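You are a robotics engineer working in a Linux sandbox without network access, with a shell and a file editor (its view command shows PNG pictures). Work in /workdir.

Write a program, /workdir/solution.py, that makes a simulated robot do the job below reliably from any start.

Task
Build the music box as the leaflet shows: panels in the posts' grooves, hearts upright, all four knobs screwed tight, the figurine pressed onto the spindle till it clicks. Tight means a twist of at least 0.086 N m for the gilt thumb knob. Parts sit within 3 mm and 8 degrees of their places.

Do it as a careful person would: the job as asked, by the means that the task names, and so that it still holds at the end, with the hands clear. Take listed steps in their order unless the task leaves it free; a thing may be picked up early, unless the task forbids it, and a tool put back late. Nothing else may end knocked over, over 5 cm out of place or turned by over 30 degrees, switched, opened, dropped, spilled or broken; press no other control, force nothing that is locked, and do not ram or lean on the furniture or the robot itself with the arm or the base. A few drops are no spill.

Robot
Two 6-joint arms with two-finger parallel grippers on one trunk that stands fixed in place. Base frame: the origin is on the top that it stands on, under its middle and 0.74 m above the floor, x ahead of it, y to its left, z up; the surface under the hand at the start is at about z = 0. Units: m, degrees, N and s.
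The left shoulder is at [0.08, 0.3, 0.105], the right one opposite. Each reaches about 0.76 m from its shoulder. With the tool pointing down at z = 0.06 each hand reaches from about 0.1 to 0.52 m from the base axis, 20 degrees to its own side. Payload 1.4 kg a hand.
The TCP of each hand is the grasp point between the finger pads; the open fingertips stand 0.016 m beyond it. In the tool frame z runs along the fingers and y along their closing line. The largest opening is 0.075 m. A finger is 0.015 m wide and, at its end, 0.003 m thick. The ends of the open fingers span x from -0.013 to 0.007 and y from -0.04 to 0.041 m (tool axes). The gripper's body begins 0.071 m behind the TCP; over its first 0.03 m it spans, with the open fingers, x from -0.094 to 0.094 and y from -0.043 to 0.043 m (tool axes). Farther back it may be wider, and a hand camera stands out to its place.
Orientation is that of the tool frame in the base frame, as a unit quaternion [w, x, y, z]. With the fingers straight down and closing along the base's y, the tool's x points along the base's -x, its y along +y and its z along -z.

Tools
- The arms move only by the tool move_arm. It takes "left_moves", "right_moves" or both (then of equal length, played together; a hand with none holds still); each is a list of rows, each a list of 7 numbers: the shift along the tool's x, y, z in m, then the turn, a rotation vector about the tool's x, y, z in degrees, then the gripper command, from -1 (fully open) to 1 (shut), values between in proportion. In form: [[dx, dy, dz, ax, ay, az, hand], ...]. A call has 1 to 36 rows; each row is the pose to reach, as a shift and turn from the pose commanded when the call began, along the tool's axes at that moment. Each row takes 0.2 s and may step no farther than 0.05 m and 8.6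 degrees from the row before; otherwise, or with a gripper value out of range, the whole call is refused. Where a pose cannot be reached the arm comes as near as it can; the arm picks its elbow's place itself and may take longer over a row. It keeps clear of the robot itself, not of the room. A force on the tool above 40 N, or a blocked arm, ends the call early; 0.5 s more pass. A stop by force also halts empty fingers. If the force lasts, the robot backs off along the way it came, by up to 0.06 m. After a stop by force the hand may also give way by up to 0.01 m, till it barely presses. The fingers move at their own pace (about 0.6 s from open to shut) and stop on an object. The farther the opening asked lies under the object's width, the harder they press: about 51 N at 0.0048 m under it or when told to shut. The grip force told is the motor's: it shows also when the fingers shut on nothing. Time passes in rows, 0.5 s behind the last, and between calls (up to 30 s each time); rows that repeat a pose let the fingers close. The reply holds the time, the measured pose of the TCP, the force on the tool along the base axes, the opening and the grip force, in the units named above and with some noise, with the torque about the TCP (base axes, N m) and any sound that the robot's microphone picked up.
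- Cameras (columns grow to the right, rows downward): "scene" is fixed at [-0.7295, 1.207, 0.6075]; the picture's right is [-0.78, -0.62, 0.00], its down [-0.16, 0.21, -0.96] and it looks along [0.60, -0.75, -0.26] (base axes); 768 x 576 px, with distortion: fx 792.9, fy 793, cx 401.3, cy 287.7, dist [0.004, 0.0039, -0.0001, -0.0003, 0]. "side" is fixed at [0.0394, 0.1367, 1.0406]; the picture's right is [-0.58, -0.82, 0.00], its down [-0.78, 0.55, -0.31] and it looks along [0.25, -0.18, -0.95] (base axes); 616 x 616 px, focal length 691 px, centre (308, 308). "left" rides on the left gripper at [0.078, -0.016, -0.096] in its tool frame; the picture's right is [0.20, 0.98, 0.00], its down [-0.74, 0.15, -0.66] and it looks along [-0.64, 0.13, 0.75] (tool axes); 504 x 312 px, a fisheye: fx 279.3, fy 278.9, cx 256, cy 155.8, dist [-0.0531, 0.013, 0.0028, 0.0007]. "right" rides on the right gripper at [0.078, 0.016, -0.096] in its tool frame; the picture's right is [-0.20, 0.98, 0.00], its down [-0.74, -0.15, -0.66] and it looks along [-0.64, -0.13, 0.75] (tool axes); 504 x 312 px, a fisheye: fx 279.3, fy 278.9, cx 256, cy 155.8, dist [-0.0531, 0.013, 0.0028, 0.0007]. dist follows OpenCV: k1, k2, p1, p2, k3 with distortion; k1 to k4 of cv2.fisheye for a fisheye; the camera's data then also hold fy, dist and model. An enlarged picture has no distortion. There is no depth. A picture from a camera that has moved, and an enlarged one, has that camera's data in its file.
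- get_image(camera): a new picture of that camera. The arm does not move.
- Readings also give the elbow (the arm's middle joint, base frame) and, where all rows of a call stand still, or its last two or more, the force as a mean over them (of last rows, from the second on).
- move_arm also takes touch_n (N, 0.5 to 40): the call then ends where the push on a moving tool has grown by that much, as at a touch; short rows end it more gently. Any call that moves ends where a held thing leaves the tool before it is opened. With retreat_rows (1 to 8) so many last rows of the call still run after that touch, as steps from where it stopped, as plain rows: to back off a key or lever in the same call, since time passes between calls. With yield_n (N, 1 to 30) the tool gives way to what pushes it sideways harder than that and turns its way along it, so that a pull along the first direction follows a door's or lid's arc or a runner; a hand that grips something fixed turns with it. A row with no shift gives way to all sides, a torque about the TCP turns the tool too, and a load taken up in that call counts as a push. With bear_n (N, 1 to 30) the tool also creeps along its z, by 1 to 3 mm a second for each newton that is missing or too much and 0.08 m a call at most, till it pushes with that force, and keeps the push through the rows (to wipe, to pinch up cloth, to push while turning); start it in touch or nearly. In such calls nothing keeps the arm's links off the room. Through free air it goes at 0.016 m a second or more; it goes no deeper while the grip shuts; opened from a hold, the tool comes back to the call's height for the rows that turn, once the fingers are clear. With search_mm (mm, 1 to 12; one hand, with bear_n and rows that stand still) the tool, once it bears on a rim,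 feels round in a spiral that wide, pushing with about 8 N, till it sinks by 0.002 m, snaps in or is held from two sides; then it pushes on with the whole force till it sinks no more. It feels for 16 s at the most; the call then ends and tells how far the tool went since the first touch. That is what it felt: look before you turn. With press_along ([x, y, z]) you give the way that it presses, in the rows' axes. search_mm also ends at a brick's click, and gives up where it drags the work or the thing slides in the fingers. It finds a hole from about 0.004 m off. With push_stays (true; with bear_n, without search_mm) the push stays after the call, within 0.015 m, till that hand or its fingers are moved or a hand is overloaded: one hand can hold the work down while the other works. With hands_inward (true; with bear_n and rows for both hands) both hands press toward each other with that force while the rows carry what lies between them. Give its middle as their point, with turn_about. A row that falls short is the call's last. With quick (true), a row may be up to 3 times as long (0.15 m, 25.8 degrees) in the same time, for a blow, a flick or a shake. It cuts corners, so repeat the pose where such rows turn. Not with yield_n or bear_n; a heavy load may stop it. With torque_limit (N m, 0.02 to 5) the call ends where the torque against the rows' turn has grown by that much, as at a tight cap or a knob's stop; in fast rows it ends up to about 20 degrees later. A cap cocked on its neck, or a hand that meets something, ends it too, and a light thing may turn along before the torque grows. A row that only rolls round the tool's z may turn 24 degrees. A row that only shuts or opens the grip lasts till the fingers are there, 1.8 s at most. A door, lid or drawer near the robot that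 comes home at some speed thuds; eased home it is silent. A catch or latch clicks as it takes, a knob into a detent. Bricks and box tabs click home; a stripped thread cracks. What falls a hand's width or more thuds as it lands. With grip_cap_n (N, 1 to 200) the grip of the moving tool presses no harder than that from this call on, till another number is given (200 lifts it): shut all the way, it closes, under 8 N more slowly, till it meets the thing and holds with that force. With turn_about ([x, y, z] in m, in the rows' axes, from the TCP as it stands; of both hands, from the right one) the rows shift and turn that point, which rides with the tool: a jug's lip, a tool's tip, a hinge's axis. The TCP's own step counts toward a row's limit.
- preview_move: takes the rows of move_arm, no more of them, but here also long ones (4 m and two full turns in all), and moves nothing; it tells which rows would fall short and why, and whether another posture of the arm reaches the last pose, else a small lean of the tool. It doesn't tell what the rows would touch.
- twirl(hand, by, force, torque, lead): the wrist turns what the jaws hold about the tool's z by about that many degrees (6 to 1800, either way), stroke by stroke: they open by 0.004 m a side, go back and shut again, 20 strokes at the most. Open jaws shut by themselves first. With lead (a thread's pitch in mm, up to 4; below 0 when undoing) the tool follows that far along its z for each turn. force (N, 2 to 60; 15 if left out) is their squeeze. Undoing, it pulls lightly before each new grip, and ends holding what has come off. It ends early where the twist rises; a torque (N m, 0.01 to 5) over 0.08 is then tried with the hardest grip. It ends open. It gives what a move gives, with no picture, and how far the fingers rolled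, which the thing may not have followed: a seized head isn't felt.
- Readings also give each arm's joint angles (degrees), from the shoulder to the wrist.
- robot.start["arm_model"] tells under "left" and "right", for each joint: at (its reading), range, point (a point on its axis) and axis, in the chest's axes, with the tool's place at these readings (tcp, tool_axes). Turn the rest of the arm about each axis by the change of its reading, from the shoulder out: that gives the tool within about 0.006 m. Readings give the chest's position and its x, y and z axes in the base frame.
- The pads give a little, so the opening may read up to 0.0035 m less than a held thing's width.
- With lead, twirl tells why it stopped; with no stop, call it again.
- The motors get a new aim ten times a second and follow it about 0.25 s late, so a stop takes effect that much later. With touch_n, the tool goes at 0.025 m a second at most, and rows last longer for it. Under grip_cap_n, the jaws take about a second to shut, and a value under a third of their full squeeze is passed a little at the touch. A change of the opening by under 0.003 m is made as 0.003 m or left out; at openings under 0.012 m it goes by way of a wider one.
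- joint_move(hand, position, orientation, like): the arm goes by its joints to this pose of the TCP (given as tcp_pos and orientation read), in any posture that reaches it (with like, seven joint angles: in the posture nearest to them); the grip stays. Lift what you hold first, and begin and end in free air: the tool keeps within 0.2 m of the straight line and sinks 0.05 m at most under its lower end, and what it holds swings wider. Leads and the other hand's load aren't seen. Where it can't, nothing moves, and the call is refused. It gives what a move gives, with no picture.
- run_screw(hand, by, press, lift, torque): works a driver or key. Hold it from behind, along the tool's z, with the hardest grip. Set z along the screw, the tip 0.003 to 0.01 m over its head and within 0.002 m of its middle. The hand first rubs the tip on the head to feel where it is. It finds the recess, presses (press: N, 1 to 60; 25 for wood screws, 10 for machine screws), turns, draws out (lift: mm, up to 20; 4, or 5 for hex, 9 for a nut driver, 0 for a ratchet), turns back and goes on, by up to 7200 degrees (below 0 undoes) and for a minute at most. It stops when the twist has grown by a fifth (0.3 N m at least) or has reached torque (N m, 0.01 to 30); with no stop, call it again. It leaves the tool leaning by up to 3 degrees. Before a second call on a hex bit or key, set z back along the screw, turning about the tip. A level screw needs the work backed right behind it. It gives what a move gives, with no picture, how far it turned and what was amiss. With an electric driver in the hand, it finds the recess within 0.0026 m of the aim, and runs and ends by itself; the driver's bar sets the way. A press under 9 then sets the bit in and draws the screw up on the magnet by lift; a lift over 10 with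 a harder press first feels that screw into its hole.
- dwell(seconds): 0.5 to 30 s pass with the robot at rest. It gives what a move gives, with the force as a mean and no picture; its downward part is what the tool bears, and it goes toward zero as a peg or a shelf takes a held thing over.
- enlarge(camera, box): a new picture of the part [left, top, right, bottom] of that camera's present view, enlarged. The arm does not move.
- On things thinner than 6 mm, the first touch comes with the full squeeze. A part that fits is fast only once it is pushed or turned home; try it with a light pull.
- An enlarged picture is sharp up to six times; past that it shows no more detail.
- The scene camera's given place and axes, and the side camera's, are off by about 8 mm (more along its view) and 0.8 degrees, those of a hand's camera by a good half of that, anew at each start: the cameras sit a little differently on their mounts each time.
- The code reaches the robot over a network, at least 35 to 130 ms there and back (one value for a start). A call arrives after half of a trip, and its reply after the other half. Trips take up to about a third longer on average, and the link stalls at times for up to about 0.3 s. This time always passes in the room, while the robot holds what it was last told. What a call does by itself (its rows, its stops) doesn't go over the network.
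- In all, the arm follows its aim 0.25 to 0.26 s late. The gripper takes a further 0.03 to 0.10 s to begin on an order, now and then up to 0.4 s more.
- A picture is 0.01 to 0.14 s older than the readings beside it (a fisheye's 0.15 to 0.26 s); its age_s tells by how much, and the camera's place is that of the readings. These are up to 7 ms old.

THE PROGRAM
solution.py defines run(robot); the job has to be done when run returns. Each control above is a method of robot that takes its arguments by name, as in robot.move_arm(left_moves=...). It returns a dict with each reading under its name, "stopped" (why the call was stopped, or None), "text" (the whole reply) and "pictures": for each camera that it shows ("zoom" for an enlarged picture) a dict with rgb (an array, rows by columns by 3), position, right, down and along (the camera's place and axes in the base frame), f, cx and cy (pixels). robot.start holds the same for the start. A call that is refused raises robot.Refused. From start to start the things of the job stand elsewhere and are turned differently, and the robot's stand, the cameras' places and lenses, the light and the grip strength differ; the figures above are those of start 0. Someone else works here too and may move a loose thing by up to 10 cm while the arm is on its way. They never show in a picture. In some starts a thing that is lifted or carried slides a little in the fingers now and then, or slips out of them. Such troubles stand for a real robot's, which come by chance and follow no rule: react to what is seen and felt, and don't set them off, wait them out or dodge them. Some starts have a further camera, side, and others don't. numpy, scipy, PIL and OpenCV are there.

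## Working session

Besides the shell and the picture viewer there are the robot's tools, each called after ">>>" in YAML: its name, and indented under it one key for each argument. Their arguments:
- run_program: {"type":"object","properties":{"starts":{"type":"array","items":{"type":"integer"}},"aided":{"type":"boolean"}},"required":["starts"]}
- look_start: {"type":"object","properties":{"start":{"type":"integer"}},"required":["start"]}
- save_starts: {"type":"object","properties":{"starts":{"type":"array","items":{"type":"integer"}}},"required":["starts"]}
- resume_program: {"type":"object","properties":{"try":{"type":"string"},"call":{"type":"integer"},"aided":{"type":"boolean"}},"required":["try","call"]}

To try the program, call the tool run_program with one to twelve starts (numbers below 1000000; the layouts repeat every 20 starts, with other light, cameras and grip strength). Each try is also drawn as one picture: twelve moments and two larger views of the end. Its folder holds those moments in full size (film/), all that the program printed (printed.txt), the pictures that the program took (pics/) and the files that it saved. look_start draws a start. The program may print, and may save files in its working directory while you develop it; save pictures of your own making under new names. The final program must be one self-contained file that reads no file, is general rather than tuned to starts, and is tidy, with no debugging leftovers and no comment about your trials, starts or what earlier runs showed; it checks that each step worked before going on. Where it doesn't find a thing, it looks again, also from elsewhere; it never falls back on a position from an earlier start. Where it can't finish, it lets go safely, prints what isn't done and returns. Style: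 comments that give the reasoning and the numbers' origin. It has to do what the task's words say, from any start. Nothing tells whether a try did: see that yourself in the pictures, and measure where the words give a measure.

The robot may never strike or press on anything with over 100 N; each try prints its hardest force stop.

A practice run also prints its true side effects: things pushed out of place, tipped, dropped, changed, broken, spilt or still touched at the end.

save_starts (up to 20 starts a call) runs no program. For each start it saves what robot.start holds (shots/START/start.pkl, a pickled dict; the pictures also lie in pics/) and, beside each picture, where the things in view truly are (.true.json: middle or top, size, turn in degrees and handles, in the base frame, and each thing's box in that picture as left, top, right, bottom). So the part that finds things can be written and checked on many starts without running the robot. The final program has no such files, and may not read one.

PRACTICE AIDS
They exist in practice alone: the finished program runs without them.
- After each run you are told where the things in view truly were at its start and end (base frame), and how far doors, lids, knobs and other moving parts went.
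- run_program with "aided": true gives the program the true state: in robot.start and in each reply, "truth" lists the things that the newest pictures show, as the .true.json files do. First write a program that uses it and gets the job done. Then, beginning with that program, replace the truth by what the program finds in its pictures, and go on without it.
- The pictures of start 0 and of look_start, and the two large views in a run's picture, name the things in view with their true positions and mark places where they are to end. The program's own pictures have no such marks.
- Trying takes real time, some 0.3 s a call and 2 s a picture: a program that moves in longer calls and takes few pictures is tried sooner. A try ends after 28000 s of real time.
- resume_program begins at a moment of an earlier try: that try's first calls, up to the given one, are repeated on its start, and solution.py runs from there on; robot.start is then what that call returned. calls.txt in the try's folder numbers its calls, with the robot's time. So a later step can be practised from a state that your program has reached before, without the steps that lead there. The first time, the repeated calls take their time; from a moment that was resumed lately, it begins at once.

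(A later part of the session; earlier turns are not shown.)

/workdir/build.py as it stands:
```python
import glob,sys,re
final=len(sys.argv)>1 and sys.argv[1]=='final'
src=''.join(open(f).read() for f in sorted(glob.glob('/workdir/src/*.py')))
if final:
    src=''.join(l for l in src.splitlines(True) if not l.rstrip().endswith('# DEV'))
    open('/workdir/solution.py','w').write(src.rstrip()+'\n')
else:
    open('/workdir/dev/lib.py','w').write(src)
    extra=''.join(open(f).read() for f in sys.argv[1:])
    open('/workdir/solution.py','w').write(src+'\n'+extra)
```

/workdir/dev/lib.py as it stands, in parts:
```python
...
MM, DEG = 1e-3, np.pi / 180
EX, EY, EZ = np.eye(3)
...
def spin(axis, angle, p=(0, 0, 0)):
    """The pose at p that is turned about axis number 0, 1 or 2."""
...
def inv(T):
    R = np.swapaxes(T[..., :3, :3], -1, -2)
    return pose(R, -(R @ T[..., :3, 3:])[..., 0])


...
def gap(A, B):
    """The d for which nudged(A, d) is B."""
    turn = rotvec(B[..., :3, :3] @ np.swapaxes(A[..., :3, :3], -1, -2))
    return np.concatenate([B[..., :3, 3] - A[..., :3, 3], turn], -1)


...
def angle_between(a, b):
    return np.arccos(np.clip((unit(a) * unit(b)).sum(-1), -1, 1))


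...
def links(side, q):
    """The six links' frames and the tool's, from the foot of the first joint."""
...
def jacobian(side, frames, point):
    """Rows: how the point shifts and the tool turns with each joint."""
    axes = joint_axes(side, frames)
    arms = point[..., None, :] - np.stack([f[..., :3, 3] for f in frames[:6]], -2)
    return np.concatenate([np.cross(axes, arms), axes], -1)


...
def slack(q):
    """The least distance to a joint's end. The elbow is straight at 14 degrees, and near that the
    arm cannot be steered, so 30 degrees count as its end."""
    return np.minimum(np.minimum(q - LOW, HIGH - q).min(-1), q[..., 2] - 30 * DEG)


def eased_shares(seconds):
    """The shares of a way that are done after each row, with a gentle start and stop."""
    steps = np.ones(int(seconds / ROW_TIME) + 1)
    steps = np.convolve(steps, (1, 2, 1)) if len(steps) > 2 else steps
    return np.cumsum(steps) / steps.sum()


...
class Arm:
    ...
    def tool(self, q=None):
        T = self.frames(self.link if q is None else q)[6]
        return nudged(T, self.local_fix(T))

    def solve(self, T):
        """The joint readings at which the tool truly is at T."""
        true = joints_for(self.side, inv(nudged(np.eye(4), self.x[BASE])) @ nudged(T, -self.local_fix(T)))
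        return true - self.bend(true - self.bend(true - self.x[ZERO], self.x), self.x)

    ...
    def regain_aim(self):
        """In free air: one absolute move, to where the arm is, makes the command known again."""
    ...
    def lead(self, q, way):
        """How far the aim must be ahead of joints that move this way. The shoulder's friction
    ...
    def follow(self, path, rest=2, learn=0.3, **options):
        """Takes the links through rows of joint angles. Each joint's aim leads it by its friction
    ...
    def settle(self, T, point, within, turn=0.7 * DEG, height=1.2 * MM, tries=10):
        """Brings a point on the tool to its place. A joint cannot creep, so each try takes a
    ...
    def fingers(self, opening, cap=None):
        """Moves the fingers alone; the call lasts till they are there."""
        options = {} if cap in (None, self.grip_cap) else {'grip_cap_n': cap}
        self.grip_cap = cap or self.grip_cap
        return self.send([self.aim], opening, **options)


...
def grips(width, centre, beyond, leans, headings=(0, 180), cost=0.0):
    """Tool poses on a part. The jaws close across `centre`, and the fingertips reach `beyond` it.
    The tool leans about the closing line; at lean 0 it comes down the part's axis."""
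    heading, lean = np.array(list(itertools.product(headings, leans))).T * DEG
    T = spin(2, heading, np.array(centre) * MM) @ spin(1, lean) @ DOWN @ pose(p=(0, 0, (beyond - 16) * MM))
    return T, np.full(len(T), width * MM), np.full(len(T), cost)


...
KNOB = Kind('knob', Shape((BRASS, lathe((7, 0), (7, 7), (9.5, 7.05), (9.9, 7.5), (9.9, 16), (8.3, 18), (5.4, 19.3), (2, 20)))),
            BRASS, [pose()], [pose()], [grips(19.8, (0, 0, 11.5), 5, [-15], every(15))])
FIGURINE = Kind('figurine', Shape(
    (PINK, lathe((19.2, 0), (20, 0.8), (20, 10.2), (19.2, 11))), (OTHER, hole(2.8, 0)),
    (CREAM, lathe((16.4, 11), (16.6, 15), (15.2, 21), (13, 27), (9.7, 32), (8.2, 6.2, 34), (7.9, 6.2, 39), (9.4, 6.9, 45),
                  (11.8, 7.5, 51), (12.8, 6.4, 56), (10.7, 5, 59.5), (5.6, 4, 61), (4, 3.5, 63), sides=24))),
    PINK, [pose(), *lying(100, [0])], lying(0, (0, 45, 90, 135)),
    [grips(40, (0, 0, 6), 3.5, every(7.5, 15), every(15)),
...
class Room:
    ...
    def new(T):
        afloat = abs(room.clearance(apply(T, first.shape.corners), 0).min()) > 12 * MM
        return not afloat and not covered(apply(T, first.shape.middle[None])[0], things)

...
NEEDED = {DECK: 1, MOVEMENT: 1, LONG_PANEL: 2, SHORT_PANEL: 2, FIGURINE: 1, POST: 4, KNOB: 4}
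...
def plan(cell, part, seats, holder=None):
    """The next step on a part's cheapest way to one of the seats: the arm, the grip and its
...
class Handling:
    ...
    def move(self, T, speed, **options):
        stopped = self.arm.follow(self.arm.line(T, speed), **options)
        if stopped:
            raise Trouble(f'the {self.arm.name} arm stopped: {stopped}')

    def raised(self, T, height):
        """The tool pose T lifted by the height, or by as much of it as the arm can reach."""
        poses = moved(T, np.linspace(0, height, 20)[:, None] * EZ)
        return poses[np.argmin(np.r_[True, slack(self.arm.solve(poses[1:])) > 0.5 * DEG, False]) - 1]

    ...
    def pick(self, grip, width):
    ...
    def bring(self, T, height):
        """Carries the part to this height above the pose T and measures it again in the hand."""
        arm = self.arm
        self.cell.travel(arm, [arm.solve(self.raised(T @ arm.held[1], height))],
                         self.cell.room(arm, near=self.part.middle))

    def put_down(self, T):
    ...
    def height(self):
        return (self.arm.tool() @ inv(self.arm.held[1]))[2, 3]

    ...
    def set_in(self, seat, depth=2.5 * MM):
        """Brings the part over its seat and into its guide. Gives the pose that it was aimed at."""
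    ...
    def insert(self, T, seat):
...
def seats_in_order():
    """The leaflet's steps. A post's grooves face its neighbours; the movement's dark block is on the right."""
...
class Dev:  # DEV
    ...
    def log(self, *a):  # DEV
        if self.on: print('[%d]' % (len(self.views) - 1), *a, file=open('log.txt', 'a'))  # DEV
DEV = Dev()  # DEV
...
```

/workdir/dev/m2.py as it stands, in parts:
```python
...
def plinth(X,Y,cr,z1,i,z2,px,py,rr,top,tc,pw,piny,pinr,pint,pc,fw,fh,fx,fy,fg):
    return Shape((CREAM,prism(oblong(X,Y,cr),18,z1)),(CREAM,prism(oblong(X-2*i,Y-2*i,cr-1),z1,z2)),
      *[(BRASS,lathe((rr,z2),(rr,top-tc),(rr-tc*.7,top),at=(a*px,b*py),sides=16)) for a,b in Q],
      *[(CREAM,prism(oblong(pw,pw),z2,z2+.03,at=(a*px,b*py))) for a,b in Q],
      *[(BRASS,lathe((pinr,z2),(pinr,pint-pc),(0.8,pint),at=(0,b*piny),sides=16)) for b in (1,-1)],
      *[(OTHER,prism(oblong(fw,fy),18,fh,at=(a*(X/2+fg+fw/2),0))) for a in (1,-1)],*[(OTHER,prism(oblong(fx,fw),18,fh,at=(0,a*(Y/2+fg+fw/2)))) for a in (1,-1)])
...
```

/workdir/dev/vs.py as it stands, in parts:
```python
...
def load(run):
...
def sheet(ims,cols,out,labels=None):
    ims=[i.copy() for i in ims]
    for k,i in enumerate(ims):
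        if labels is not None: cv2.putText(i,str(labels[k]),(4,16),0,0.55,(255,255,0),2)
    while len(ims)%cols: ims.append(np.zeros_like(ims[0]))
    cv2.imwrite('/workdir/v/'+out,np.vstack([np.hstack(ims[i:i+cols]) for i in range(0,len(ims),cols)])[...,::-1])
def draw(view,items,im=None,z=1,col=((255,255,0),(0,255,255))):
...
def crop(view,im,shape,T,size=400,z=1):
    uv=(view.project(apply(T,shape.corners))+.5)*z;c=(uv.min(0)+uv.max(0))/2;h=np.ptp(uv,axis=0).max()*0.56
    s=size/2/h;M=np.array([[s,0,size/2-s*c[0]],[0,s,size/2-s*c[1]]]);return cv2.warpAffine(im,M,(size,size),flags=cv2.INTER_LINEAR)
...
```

```bash
cd /workdir; cut -c1-300 runs/020_start2/log.txt | grep -v "^left_\|chest\|elbow"
```

```text
[0] spot knob 0.56 [-0.1  0.3  1.1 -1.2 -0.5 -1.8]
[0] settled after 0 [ 0.2 -2.1  0.1 -1.2 -0.7 -2.2]
[0] settled after 0 [ 0.4 -0.8 -0.3 -0.  -0.3  0. ]
[0] closed 18.9 of 19.8 50.0
[1] feel 0.63 [ 0.4 -0.2  0.1 -0.2 -1.   0.2]
[1] span 226.0
[2] feel 0.76 [-0.1 -0.1  0.1  0.1 -0.3 -0. ]
[3] plinth [ 0.2 -0.2  0.1 -0.   0.1  0.1]
[3] settled after 5 [ 0.3  0.2  0.1 -0.  -0.  -0.5]
[3] engage: sank 3.6 off [ 0.2  0.1  0.5 -0.6 -0.5] [-3.8 -3.5  0.9]
[3] height 87.64912526859497
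[3] state 422
[3] 0 cap 15 turned 227 h 87.3 lag [-0.7  1.1 -0.7  0.7 -0.9  0.9] tq [ 1. -9.  9.] F [-4.3 -2.9 -0.7] w 0.0192 17.1 None [([0.259, -0.118, 0.097], -92.0, 0)] []
[3]    back [ 0.1 -2.7  0.5 -0.2  0.2 -0.3]
[3]    time 18.899999999999977
[3] 1 cap 15 turned 228 h 86.2 lag [-0.4  0.9 -0.7  0.6 -0.9  1. ] tq [  2. -15.   6.] F [-3.6 -3.8 -0.1] w 0.0192 11.8 None [([0.259, -0.117, 0.097], 43.0, 0)] []
[3]    back [ 1.1 -2.8  1.3 -0.2  0.2 -0.3]
[3]    time 18.5
[3] 2 cap 15 turned 228 h 85.4 lag [-0.2  1.1 -0.9  0.9 -1.1  1.4] tq [ -2. -13.   9.] F [-2.6 -2.7 -0.3] w 0.0192 12.9 None [([0.259, -0.117, 0.096], 177.0, 0)] []
[3]    back [ 1.  -1.4  1.1 -0.1  0.2 -0.1]
[3]    time 18.100000000000023
[3] 3 cap 15 turned 229 h 84.8 lag [-0.5  0.8 -0.7  0.6 -0.8  0.6] tq [-3. -2.  8.] F [-2.8 -3.6 -0. ] w 0.0192 12.8 None [([0.26, -0.117, 0.096], -49.0, 0)] []
[3]    back [ 1.6 -3.  -0.1 -0.4  0.4 -0.5]
[3]    time 18.100000000000023
[3] 4 cap 15 turned 229 h 84.6 lag [-0.2  1.  -0.8  0.7 -1.1  1. ] tq [ -5. -11.   9.] F [-2.9 -3.7  0. ] w 0.0194 12.7 None [([0.26, -0.117, 0.095], 85.0, 0)] []
[3]    back [ 1.3 -1.8  0.6  0.   0.3 -0.5]
[3]    time 17.299999999999955
[3] 5 cap 15 turned 228 h 84.1 lag [-0.3  0.9 -0.7  0.7 -1.   1.3] tq [  0. -11.   8.] F [-2.8 -2.8  0.1] w 0.0192 12.5 None [([0.26, -0.117, 0.095], -140.0, 0)] []
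[3]    back [ 0.8 -2.6  0.8 -0.1  0.3 -0.6]
[3]    time 17.700000000000045
[3] 6 cap 15 turned 228 h 83.5 lag [-0.4  1.1 -0.9  0.8 -1.1  1.2] tq [-2. -8. 12.] F [-2.6 -3.1 -0.3] w 0.0192 12.6 None [([0.26, -0.117, 0.094], -7.0, 0)] []
[3]    back [ 1.1 -3.5  1.7  0.1  0.3 -0.4]
[3]    time 18.5
[3] 7 cap 15 turned 228 h 82.4 lag [-0.4  0.9 -0.9  0.6 -1.1  0.7] tq [  5. -19.   8.] F [-3.3 -4.2 -0.1] w 0.0192 12.7 None [([0.259, -0.118, 0.094], 127.0, 0)] []
[3]    back [ 0.9 -3.4  0.4 -0.3  0.3 -0.3]
[3]    time 17.699999999999932
[3] 8 cap 15 turned 228 h 82.6 lag [-0.3  1.3 -1.1  1.  -1.3  1.1] tq [-6. -7.  7.] F [-1.8 -2.5 -0. ] w 0.0194 13.2 None [([0.26, -0.117, 0.093], -99.0, 0)] []
[3]    back [ 1.2 -3.5  1.5 -0.4  0.4 -0.5]
[3]    time 18.90000000000009
[3] 9 cap 15 turned 228 h 81.6 lag [-0.5  0.9 -0.8  0.7 -0.7  1.1] tq [ 0. -3. 11.] F [-3.  -3.3 -0.1] w 0.0192 12.2 None [([0.259, -0.117, 0.093], 120.0, 0)] []
[3]    back [ 1.3 -3.3  0.8 -0.4  0.3 -0.6]
[3]    time 21.0
[3] 10 cap 15 turned 121 h 81.2 lag [-0.3  0.2  0.   0.3  0.2 -0.1] tq [  1.  -4. -18.] F [-0.2  0.6  0. ] w 0.0194 14.2 stopped in row 18 (right hand): the torque grew by the amount asked; the commanded pose is now the measured one [([0.259, -0.117, 0.093], 119.0, 0)] []
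[3] state 475
[3] 0541, -0.305, 0.368]
right joints allow a turn about the tool's z of: [120.0, -130.0]
stopped in row 18 (right hand): the torque grew by the amount asked; the commanded pose is now the measured one
```

```bash
cd /workdir; sed -n 423,440p runs/020_start2/calls.txt | tr '\n' ';'; tail -7 runs/020_start2/calls.txt | tr '\n' ';'; cat > dev/x10.py <<'E'
def run(robot):
    DEV.on=True;groups=seats_in_order()
    c=DEV.load(robot,groups,'020_start2',475);R=c.robot;arm=c.arms[0];part=arm.held[0];h=Handling(c,arm,part);seat=groups[5][2]
    def tr():
        r=R.enlarge(camera=arm.name,box=[170,60,340,220]);return [(t['centre'],t['yaw'],t['tilt']) for t in r.get('truth',[]) if ('knob' in t['name'] and t['centre'][2]>.05) or 'deck' in t['name']]
    G=KNOB.grips[0];T=c.plinth@seat.poses[0]
    q=arm.solve(T@spin(2,-np.arange(0,720,2)*DEG)@G);ok=slack(q)>4*DEG
    k=np.flatnonzero(ok[1:]&~ok[:-1])[0]+1;T=T@spin(2,-k*2*DEG-60*DEG)
    for cap,lim in ((15,None),(20,0.15),(20,None),(25,0.15),(25,None),(35,0.15),(35,None),(200,0.15),(200,0.25),(200,None)):
        arm.fingers(34*MM);arm.regain_aim()
        a=np.linspace(arm.link,arm.solve(T@G),2)[0]
        now=arm.tool()@inv(G);ang=(gap(now,T)[5])%(2*np.pi);ang=ang if ang<5 else ang-2*np.pi
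        arm.follow(arm.solve(T@spin(2,-ang*(1-eased_shares(abs(ang)/(60*DEG))))@G),learn=0,quick=True);arm.settle(T@G,8*MM*EZ,1*MM,2*DEG,tries=2)
        arm.fingers(0,cap);before=tr();a=arm.link[5];t=arm.reply['t']
        rows=arm.solve(T@spin(2,-40*DEG*eased_shares(4))@G)
        st=arm.follow(rows,learn=0,**({'torque_limit':lim} if lim else {}));r=arm.reply
        DEV.log('cap',cap,lim,'turned %.0f'%((arm.link[5]-a)/DEG),'%.1fs'%(r['t']-t),'lag',(arm.aim-arm.motor-arm.lead(arm.link,np.zeros(6)))/DEG,'tq',np.array(r['right_ft_torque'])*100,r['right_gripper_force'],(st or '')[:18],before[0][1],tr(),[l for l in r['text'].split('\n') if 'sound' in l or 'heard' in l or 'crack' in l])
    arm.fingers(34*MM)
E
python3 build.py dev/x10.py
```

```text
423 820.0 s move_arm;424 832.0 s move_arm;425 832.1 s enlarge;426 833.0 s move_arm;427 837.0 s move_arm;428 838.9 s move_arm;429 850.7 s move_arm;430 850.7 s enlarge;431 851.7 s move_arm;432 855.7 s move_arm;433 857.4 s move_arm;434 868.8 s move_arm;435 868.9 s enlarge;436 869.8 s move_arm;437 873.8 s move_arm;438 875.5 s move_arm;439 886.9 s move_arm;440 887.0 s enlarge;469 997.9 s move_arm;470 998.0 s enlarge;471 998.9 s move_arm;472 1002.9 s move_arm;473 1004.7 s move_arm;474 1012.0 s move_arm;475 1012.1 s enlarge;
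```

>>> resume_program:
  try: "020_start2"
  call: 475
  aided: true

```text
start 2: the program ran to its end; ended at 1137 s after 78 calls; force stops 0; side effects: none; picture: runs/021_start2/film.png
truly, at the start (base frame, m): musical movement middle [0.368, 0.098, 0.054], turned -108.0 degrees; grooved corner post middle [0.268, 0.05, 0.043], turned 93.0 degrees; grooved corner post middle [0.392, -0.161, 0.043], turned -91.0 degrees; grooved corner post middle [0.143, -0.062, 0.043], turned -148.0 degrees; grooved corner post middle [0.152, 0.058, 0.043], turned -113.0 degrees; long striped panel middle [0.37, 0.24, 0.041], turned -90.0 degrees; long striped panel middle [0.31, 0.24, 0.041], turned -90.0 degrees; short striped panel middle [0.25, 0.24, 0.041], turned -90.0 degrees; short striped panel middle [0.19, 0.24, 0.041], turned -90.0 degrees; music box deck middle [0.335, -0.295, 0.027], turned -90.0 degrees; gilt thumb knob middle [0.22, -0.22, 0.028], turned -90.0 degrees; gilt thumb knob middle [0.22, -0.275, 0.028], turned -90.0 degrees; gilt thumb knob middle [0.22, -0.33, 0.028], turned -90.0 degrees; gilt thumb knob middle [0.22, -0.385, 0.028], turned -90.0 degrees; turntable figurine middle [0.285, -0.41, 0.034], turned -46.0 degrees; pink baby t-shirt middle [0.218, 0.476, 0.034], its own corners (two of the hem, then the upper outer ends) [[0.17, 0.437, 0.002], [0.201, 0.454, 0.002], [0.298, 0.425, 0.006], [0.181, 0.566, 0.001]], the middle of its top edge [0.298, 0.519, 0.008], 23% lying open
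truly, at the end (base frame, m): musical movement middle [0.295, -0.07, 0.067], turned -91.0 degrees; grooved corner post middle [0.258, -0.118, 0.053], turned -1.0 degrees; grooved corner post middle [0.331, -0.023, 0.053], turned 179.0 degrees; grooved corner post middle [0.259, -0.022, 0.053], turned -91.0 degrees; grooved corner post middle [0.331, -0.119, 0.053], turned 89.0 degrees; long striped panel middle [0.259, -0.069, 0.054], turned -91.0 degrees; short striped panel middle [0.296, -0.023, 0.054], turned -1.0 degrees; short striped panel middle [0.294, -0.118, 0.054], turned -1.0 degrees; music box deck middle [0.295, -0.07, 0.086], turned -91.0 degrees; gilt thumb knob middle [0.22, -0.22, 0.028], turned -90.0 degrees; gilt thumb knob middle [0.22, -0.275, 0.028], turned -90.0 degrees; gilt thumb knob middle [0.259, -0.117, 0.093], turned 98.0 degrees; gilt thumb knob middle [0.22, -0.385, 0.028], turned -90.0 degrees; turntable figurine middle [0.286, -0.41, 0.034], turned -46.0 degrees; music box plinth middle [0.295, -0.07, 0.055], turned -91.0 degrees; blue project board middle [0.295, -0.07, 0.015], turned -90.0 degrees
```

```bash
cd /workdir; cut -c1-300 runs/021_start2/log.txt | grep -v "settled"
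```

```text
[-1] cap 15 None turned 39 5.7s lag [ 0.3 -0.9  0.9 -1.1  1.2  1.6] tq [-5.  8. 16.] 12.2  -90.0 [([0.295, -0.071, 0.086], -90.0, 0), ([0.259, -0.118, 0.093], 118.0, 0)] []
[-1] cap 20 0.15 turned 40 9.2s lag [ 0.1 -0.8  0.9 -0.6  0.9  1.1] tq [ 2. 14. 24.] 17.7  -90.0 [([0.295, -0.071, 0.086], -91.0, 0), ([0.259, -0.118, 0.093], 116.0, 0)] []
[-1] cap 20 None turned 39 5.7s lag [ 0.3 -0.8  0.7 -0.4  1.3  1.6] tq [ 0.  8. 21.] 18.5  -90.0 [([0.295, -0.071, 0.086], -91.0, 0), ([0.259, -0.118, 0.093], 115.0, 0)] []
[-1] cap 25 0.15 turned 40 8.1s lag [ 0.1 -1.   0.8 -0.5  1.   1.3] tq [-3. 10. 21.] 21.9  -90.0 [([0.295, -0.071, 0.086], -91.0, 0), ([0.259, -0.118, 0.093], 114.0, 0)] []
[-1] cap 25 None turned 40 5.6s lag [ 0.2 -0.8  0.7 -0.4  1.1  1.6] tq [ 1. 11. 18.] 23.5  -90.0 [([0.295, -0.071, 0.086], -91.0, 0), ([0.259, -0.118, 0.093], 113.0, 0)] []
[-1] cap 35 0.15 turned 39 8.5s lag [ 0.3 -0.7  0.6 -0.4  1.3  1.5] tq [ 0. 10. 19.] 29.1  -91.0 [([0.295, -0.071, 0.086], -91.0, 0), ([0.259, -0.118, 0.093], 111.0, 0)] []
[-1] cap 35 None turned 40 5.7s lag [ 0.3 -0.7  0.9 -0.9  1.2  1.5] tq [-2.  9. 18.] 29.2  -91.0 [([0.295, -0.071, 0.086], -91.0, 0), ([0.259, -0.118, 0.093], 110.0, 0)] []
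[-1] cap 200 0.15 turned 1 1.3s lag [0.1 0.1 0.  0.1 0.  0.2] tq [ 6. -7. -5.] 49.7 stopped in row 4 ( -90.0 [([0.295, -0.071, 0.086], -91.0, 0), ([0.259, -0.118, 0.093], 109.0, 0)] []
[-1] cap 200 0.25 turned 13 3.3s lag [0. 0. 0. 0. 0. 0.] tq [  0.   9. -21.] 49.8 stopped in row 10  -91.0 [([0.294, -0.071, 0.086], -90.0, 0), ([0.259, -0.118, 0.093], 101.0, 0)] []
[-1] cap 200 None turned 39 5.7s lag [ 0.2 -0.5  0.7 -0.7  1.3  2.3] tq [ 0.  6. 35.] 50.5  -90.0 [([0.295, -0.07, 0.086], -91.0, 0), ([0.259, -0.117, 0.093], 98.0, 0)] []
```

```bash
cd /workdir; cat > dev/x11.py <<'E'
def run(robot):
    DEV.on=True;groups=seats_in_order()
    c=DEV.load(robot,groups,'018_start2',405);R=c.robot
    arm=c.arms[0];h=Handling(c,arm,c.parts[0]);h.move(h.raised(arm.tool(),.02),.05);q0=arm.link.copy();rng=np.random.default_rng(0);D=[]
    for k in range(16):
        arm.follow([q0+rng.choice([-1,1],6)*0.8*DEG],rest=5,learn=0);fr=links(arm.side,arm.motor)
        D.append((arm.aim-arm.motor,-jacobian(arm.side,fr,fr[6][:3,3])@np.r_[arm.force,arm.reply['right_ft_torque']]))
    D=np.array(D);DEV.log('kp',[np.polyfit(D[:,0,j],D[:,1,j],1).round(2).tolist() for j in range(6)])
    seats=groups[6];part=[p for p in c.parts if p.kind is FIGURINE][0]
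    for k in range(6):
        DEV.save(c,groups)
        tot,arm,grip,width,T,seat=plan(c,part,seats)
        DEV.log('==',arm.name,'%.1f'%tot,seat is not None,'lean %.0f > %.0f'%(angle_between((part.T@grip)[:3,2],-EZ)/DEG,angle_between((T@grip)[:3,2],-EZ)/DEG))
        h=Handling(c,arm,part)
        if not h.pick(grip,width): continue
        tot,_,_,_,T,seat=plan(c,part,seats,arm)
        if seat: break
        h.put_down(T)
    h.bring(T,seat.rise);DEV.save(c,groups);T=h.set_in(seat,1*MM);DEV.log('height',h.height()/MM);DEV.save(c,groups)
E
python3 build.py dev/x11.py
```

```text
(no output)
```

>>> resume_program:
  try: "018_start2"
  call: 405

```text
start 2: the program crashed; ended at 875 s after 48 calls; force stops 0; side effects: none; picture: runs/022_start2/film.png
truly, at the start (base frame, m): musical movement middle [0.368, 0.098, 0.054], turned -108.0 degrees; grooved corner post middle [0.268, 0.05, 0.043], turned 93.0 degrees; grooved corner post middle [0.392, -0.161, 0.043], turned -91.0 degrees; grooved corner post middle [0.143, -0.062, 0.043], turned -148.0 degrees; grooved corner post middle [0.152, 0.058, 0.043], turned -113.0 degrees; long striped panel middle [0.37, 0.24, 0.041], turned -90.0 degrees; long striped panel middle [0.31, 0.24, 0.041], turned -90.0 degrees; short striped panel middle [0.25, 0.24, 0.041], turned -90.0 degrees; short striped panel middle [0.19, 0.24, 0.041], turned -90.0 degrees; music box deck middle [0.335, -0.295, 0.027], turned -90.0 degrees; gilt thumb knob middle [0.22, -0.22, 0.028], turned -90.0 degrees; gilt thumb knob middle [0.22, -0.275, 0.028], turned -90.0 degrees; gilt thumb knob middle [0.22, -0.33, 0.028], turned -90.0 degrees; gilt thumb knob middle [0.22, -0.385, 0.028], turned -90.0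 degrees; turntable figurine middle [0.285, -0.41, 0.034], turned -46.0 degrees; pink baby t-shirt middle [0.218, 0.476, 0.034], its own corners (two of the hem, then the upper outer ends) [[0.17, 0.437, 0.002], [0.201, 0.454, 0.002], [0.298, 0.425, 0.006], [0.181, 0.566, 0.001]], the middle of its top edge [0.298, 0.519, 0.008], 23% lying open
truly, at the end (base frame, m): musical movement middle [0.296, -0.07, 0.067], turned -90.0 degrees; grooved corner post middle [0.26, -0.118, 0.053], turned -1.0 degrees; grooved corner post middle [0.332, -0.022, 0.053], turned -180.0 degrees; grooved corner post middle [0.26, -0.022, 0.053], turned -89.0 degrees; grooved corner post middle [0.332, -0.118, 0.053], turned 90.0 degrees; short striped panel middle [0.296, -0.022, 0.054], turned 0.0 degrees; short striped panel middle [0.297, -0.118, 0.054], turned 0.0 degrees; music box deck middle [0.295, -0.07, 0.089], turned -89.0 degrees; gilt thumb knob middle [0.22, -0.22, 0.028], turned -90.0 degrees; gilt thumb knob middle [0.22, -0.275, 0.028], turned -90.0 degrees; gilt thumb knob middle [0.22, -0.33, 0.028], turned -90.0 degrees; gilt thumb knob middle [0.22, -0.385, 0.028], turned -90.0 degrees; turntable figurine middle [0.335, -0.349, 0.05], turned 82.0 degrees; pink baby t-shirt middle [0.218, 0.476, 0.034], its own corners (two of the hem, then the upper outer ends) [[0.17, 0.437, 0.002], [0.201, 0.454, 0.002], [0.298, 0.425, 0.006], [0.181, 0.566, 0.001]], the middle of its top edge [0.298, 0.519, 0.008], 23% lying open; rose-print napkin middle [0.24, -0.623, 0.018], its own corners [[0.209, -0.555, 0.001], [0.115, -0.649, 0.003], [0.35, -0.651, 0.001], [0.315, -0.547, 0.002]], 27% lying open; music box plinth middle [0.296, -0.07, 0.055], turned -90.0 degrees
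Traceback (most recent call last):
  File "solution.py", line 1892, in run
    if not h.pick(grip,width): continue
           ~~~~~~^^^^^^^^^^^^
  File "solution.py", line 1628, in pick
    self.spot()
    ~~~~~~~~~^^
  File "solution.py", line 1620, in spot
    raise Lost(f'the {self.kind.name} is not seen where it was')
<run_path>.Lost: the figurine is not seen where it was
```

```bash
cd /workdir; cut -c1-300 runs/022_start2/log.txt
```

```text
[-1] kp [[28.33, 0.01], [21.22, -0.34], [59.08, -0.31], [3.56, -0.41], [3.54, 0.0], [4.2, -0.0]]
[-1] state 422
[-1] == right 10.0 False lean 1 > 0
[0] spot figurine 0.50 [-0.1  0.1 -0.1  0.7 -1.2 -0.2]
[0] settled after 0 [-0.2 -0.7 -0.   0.6 -1.7 -0.7]
[0] settled after 2 [-0.3 -0.2  0.4 -0.  -0.3 -0.2]
[0] closed 38.6 of 40.0 50.3
[1] feel 0.52 [-0.4 -0.5  0.2  0.7  0.3 -0.2]
[2] feel 0.52 [-0.2  0.   0.2 -0.   0.3  0.2]
[2] state 437
[2] == right 6.0 False lean 40 > 44
[3] spot figurine 0.50 [ 0.3  0.2 -0.4 -1.6  0.6  0.2]
[3] settled after 0 [ 1.9  0.3 -0.2 -1.2  0.4  0.2]
[3] settled after 1 [ 0.4  0.3 -1.  -0.1  0.2  0.7]
[3] closed 38.6 of 40.0 50.0
[4] feel 0.53 [ 0.8 -0.6  0.3  0.7  0.  -1.2]
[5] feel 0.34 [-2.  -0.3  1.3  0.2 -0.3  0. ]
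[5] state 451
[5] == right 0.3 True lean 8 > 7
[6] spot figurine 0.02 [ 1.1  0.9  0.3 -0.3  0.7 11.8]
```

```bash
cd /workdir && cat > /tmp/a.py <<'E'
import sys;sys.path.insert(0,'/workdir/dev')
from vs import *
d=pickle.load(open('runs/022_start2/state451.pkl','rb'))
L=load('022_start2');K={k.name:k for k in NEEDED}
T=[T for n,T,*s in d['parts'] if n=='figurine'][0];print(T[:3,3]/MM)
sheet([draw(L[k],[(FIGURINE.shape,t) for n,t in L.meta[k]['held']] or [(FIGURINE.shape,T)]) for k in (4,5,6)],3,'a.png')
E
python3 /tmp/a.py
```

```text
[  36.8 -296.1   18.1]
```

View /workdir/v/a.png

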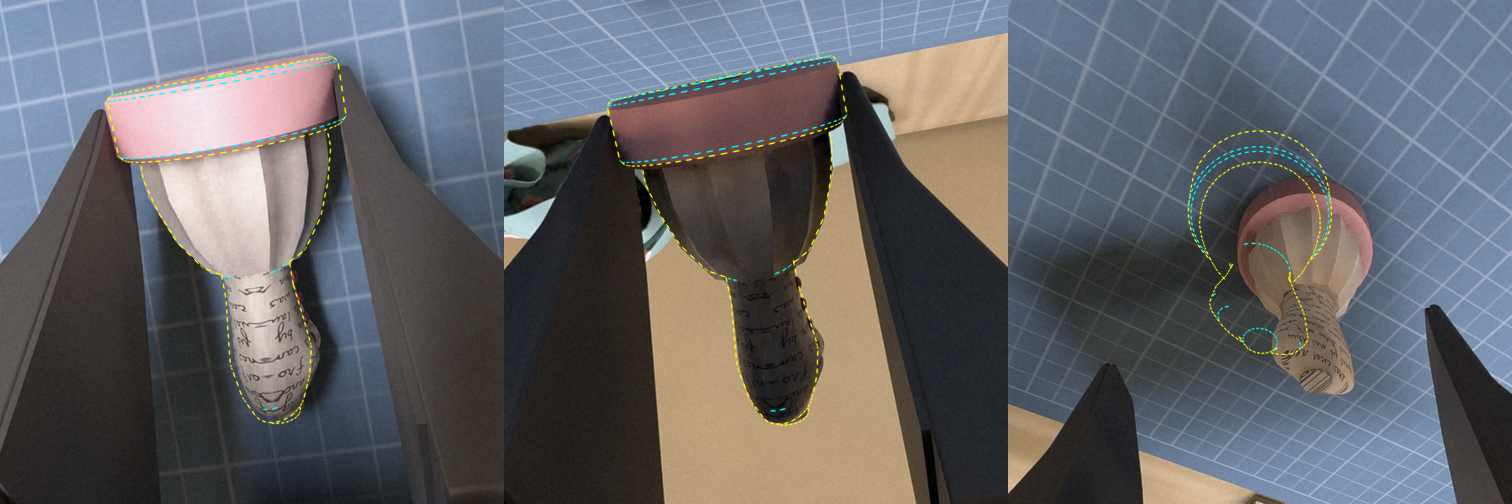

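```bash
cd /workdir && ls runs/022_start2/ runs/022_start2/film; python3 -c "
from PIL import Image
im=Image.open('runs/022_start2/film.png');print(im.size)"
```

```text
runs/022_start2/:
calls.txt
film
film.png
lead.txt
log.txt
pics
printed.txt
solution.py
state422.pkl
state437.pkl
state451.pkl
views.pkl

runs/022_start2/film:
00_788s.png
01_788s.png
02_831s.png
03_831s.png
04_831s.png
05_831s.png
06_875s.png
07_875s.png
08_875s.png
09_875s.png
10_875s.png
11_875s.png
(1280, 1000)
```

View /workdir/runs/022_start2/film.png

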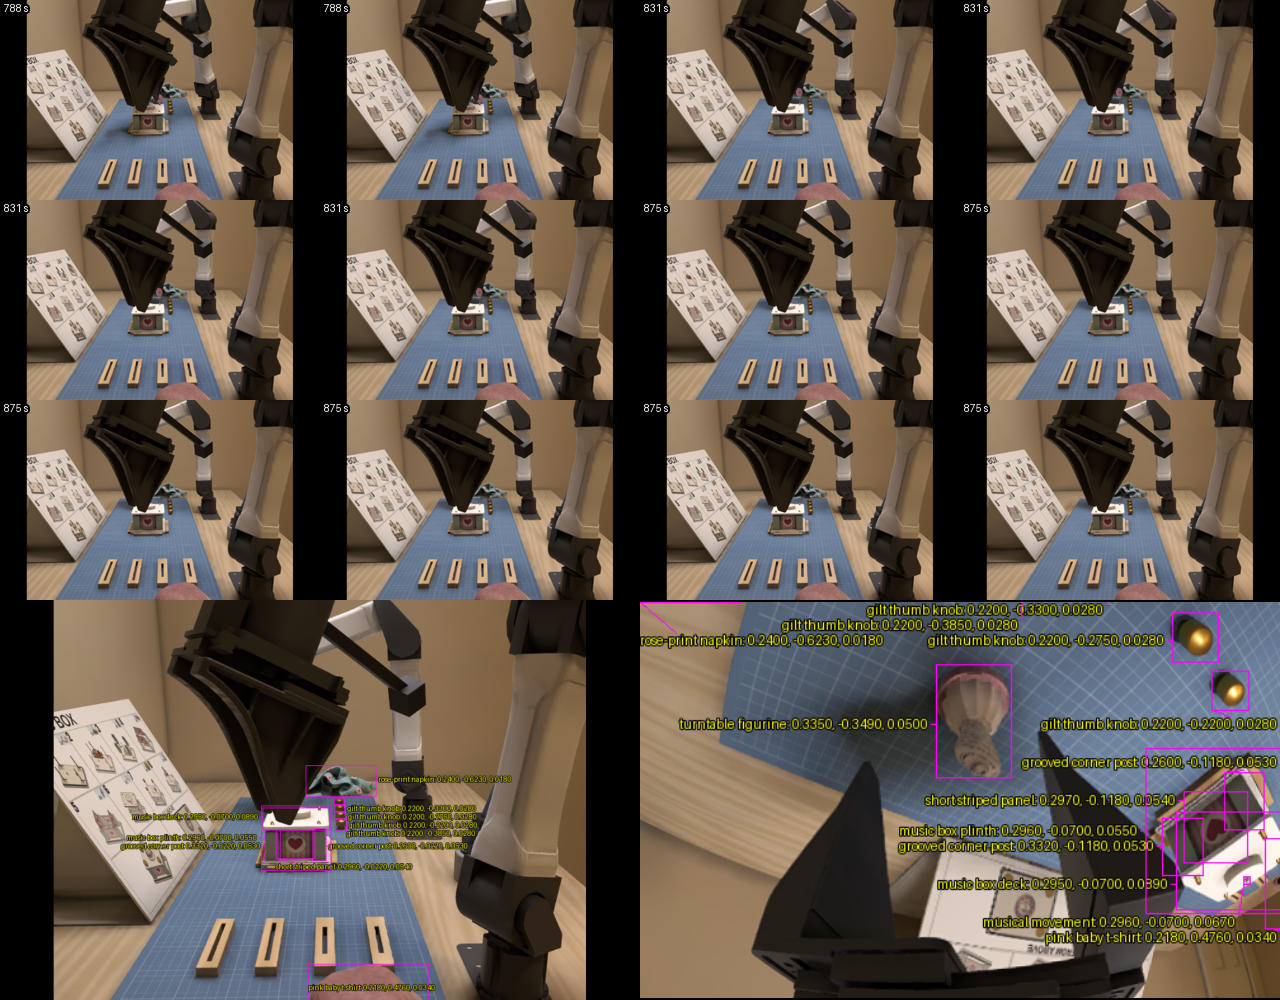

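```bash
cd /workdir && python3 - <<'E'
from PIL import Image
import glob
fs=['runs/018_start2/film/'+sorted(__import__('os').listdir('runs/018_start2/film'))[-1],'runs/022_start2/film/00_788s.png','runs/022_start2/film/02_831s.png','runs/022_start2/film/11_875s.png']
ims=[Image.open(f) for f in fs];print([i.size for i in ims])
W=Image.new('RGB',(1440,360))
for k,i in enumerate(ims):
    w,h=i.size;W.paste(i.crop((int(w*.36),int(h*.46),int(w*.56),int(h*.46)+int(w*.2))).resize((360,360),Image.BICUBIC),(360*k,0))
W.save('v/a.png')
E
```

```text
[(640, 400), (640, 400), (640, 400), (640, 400)]
```

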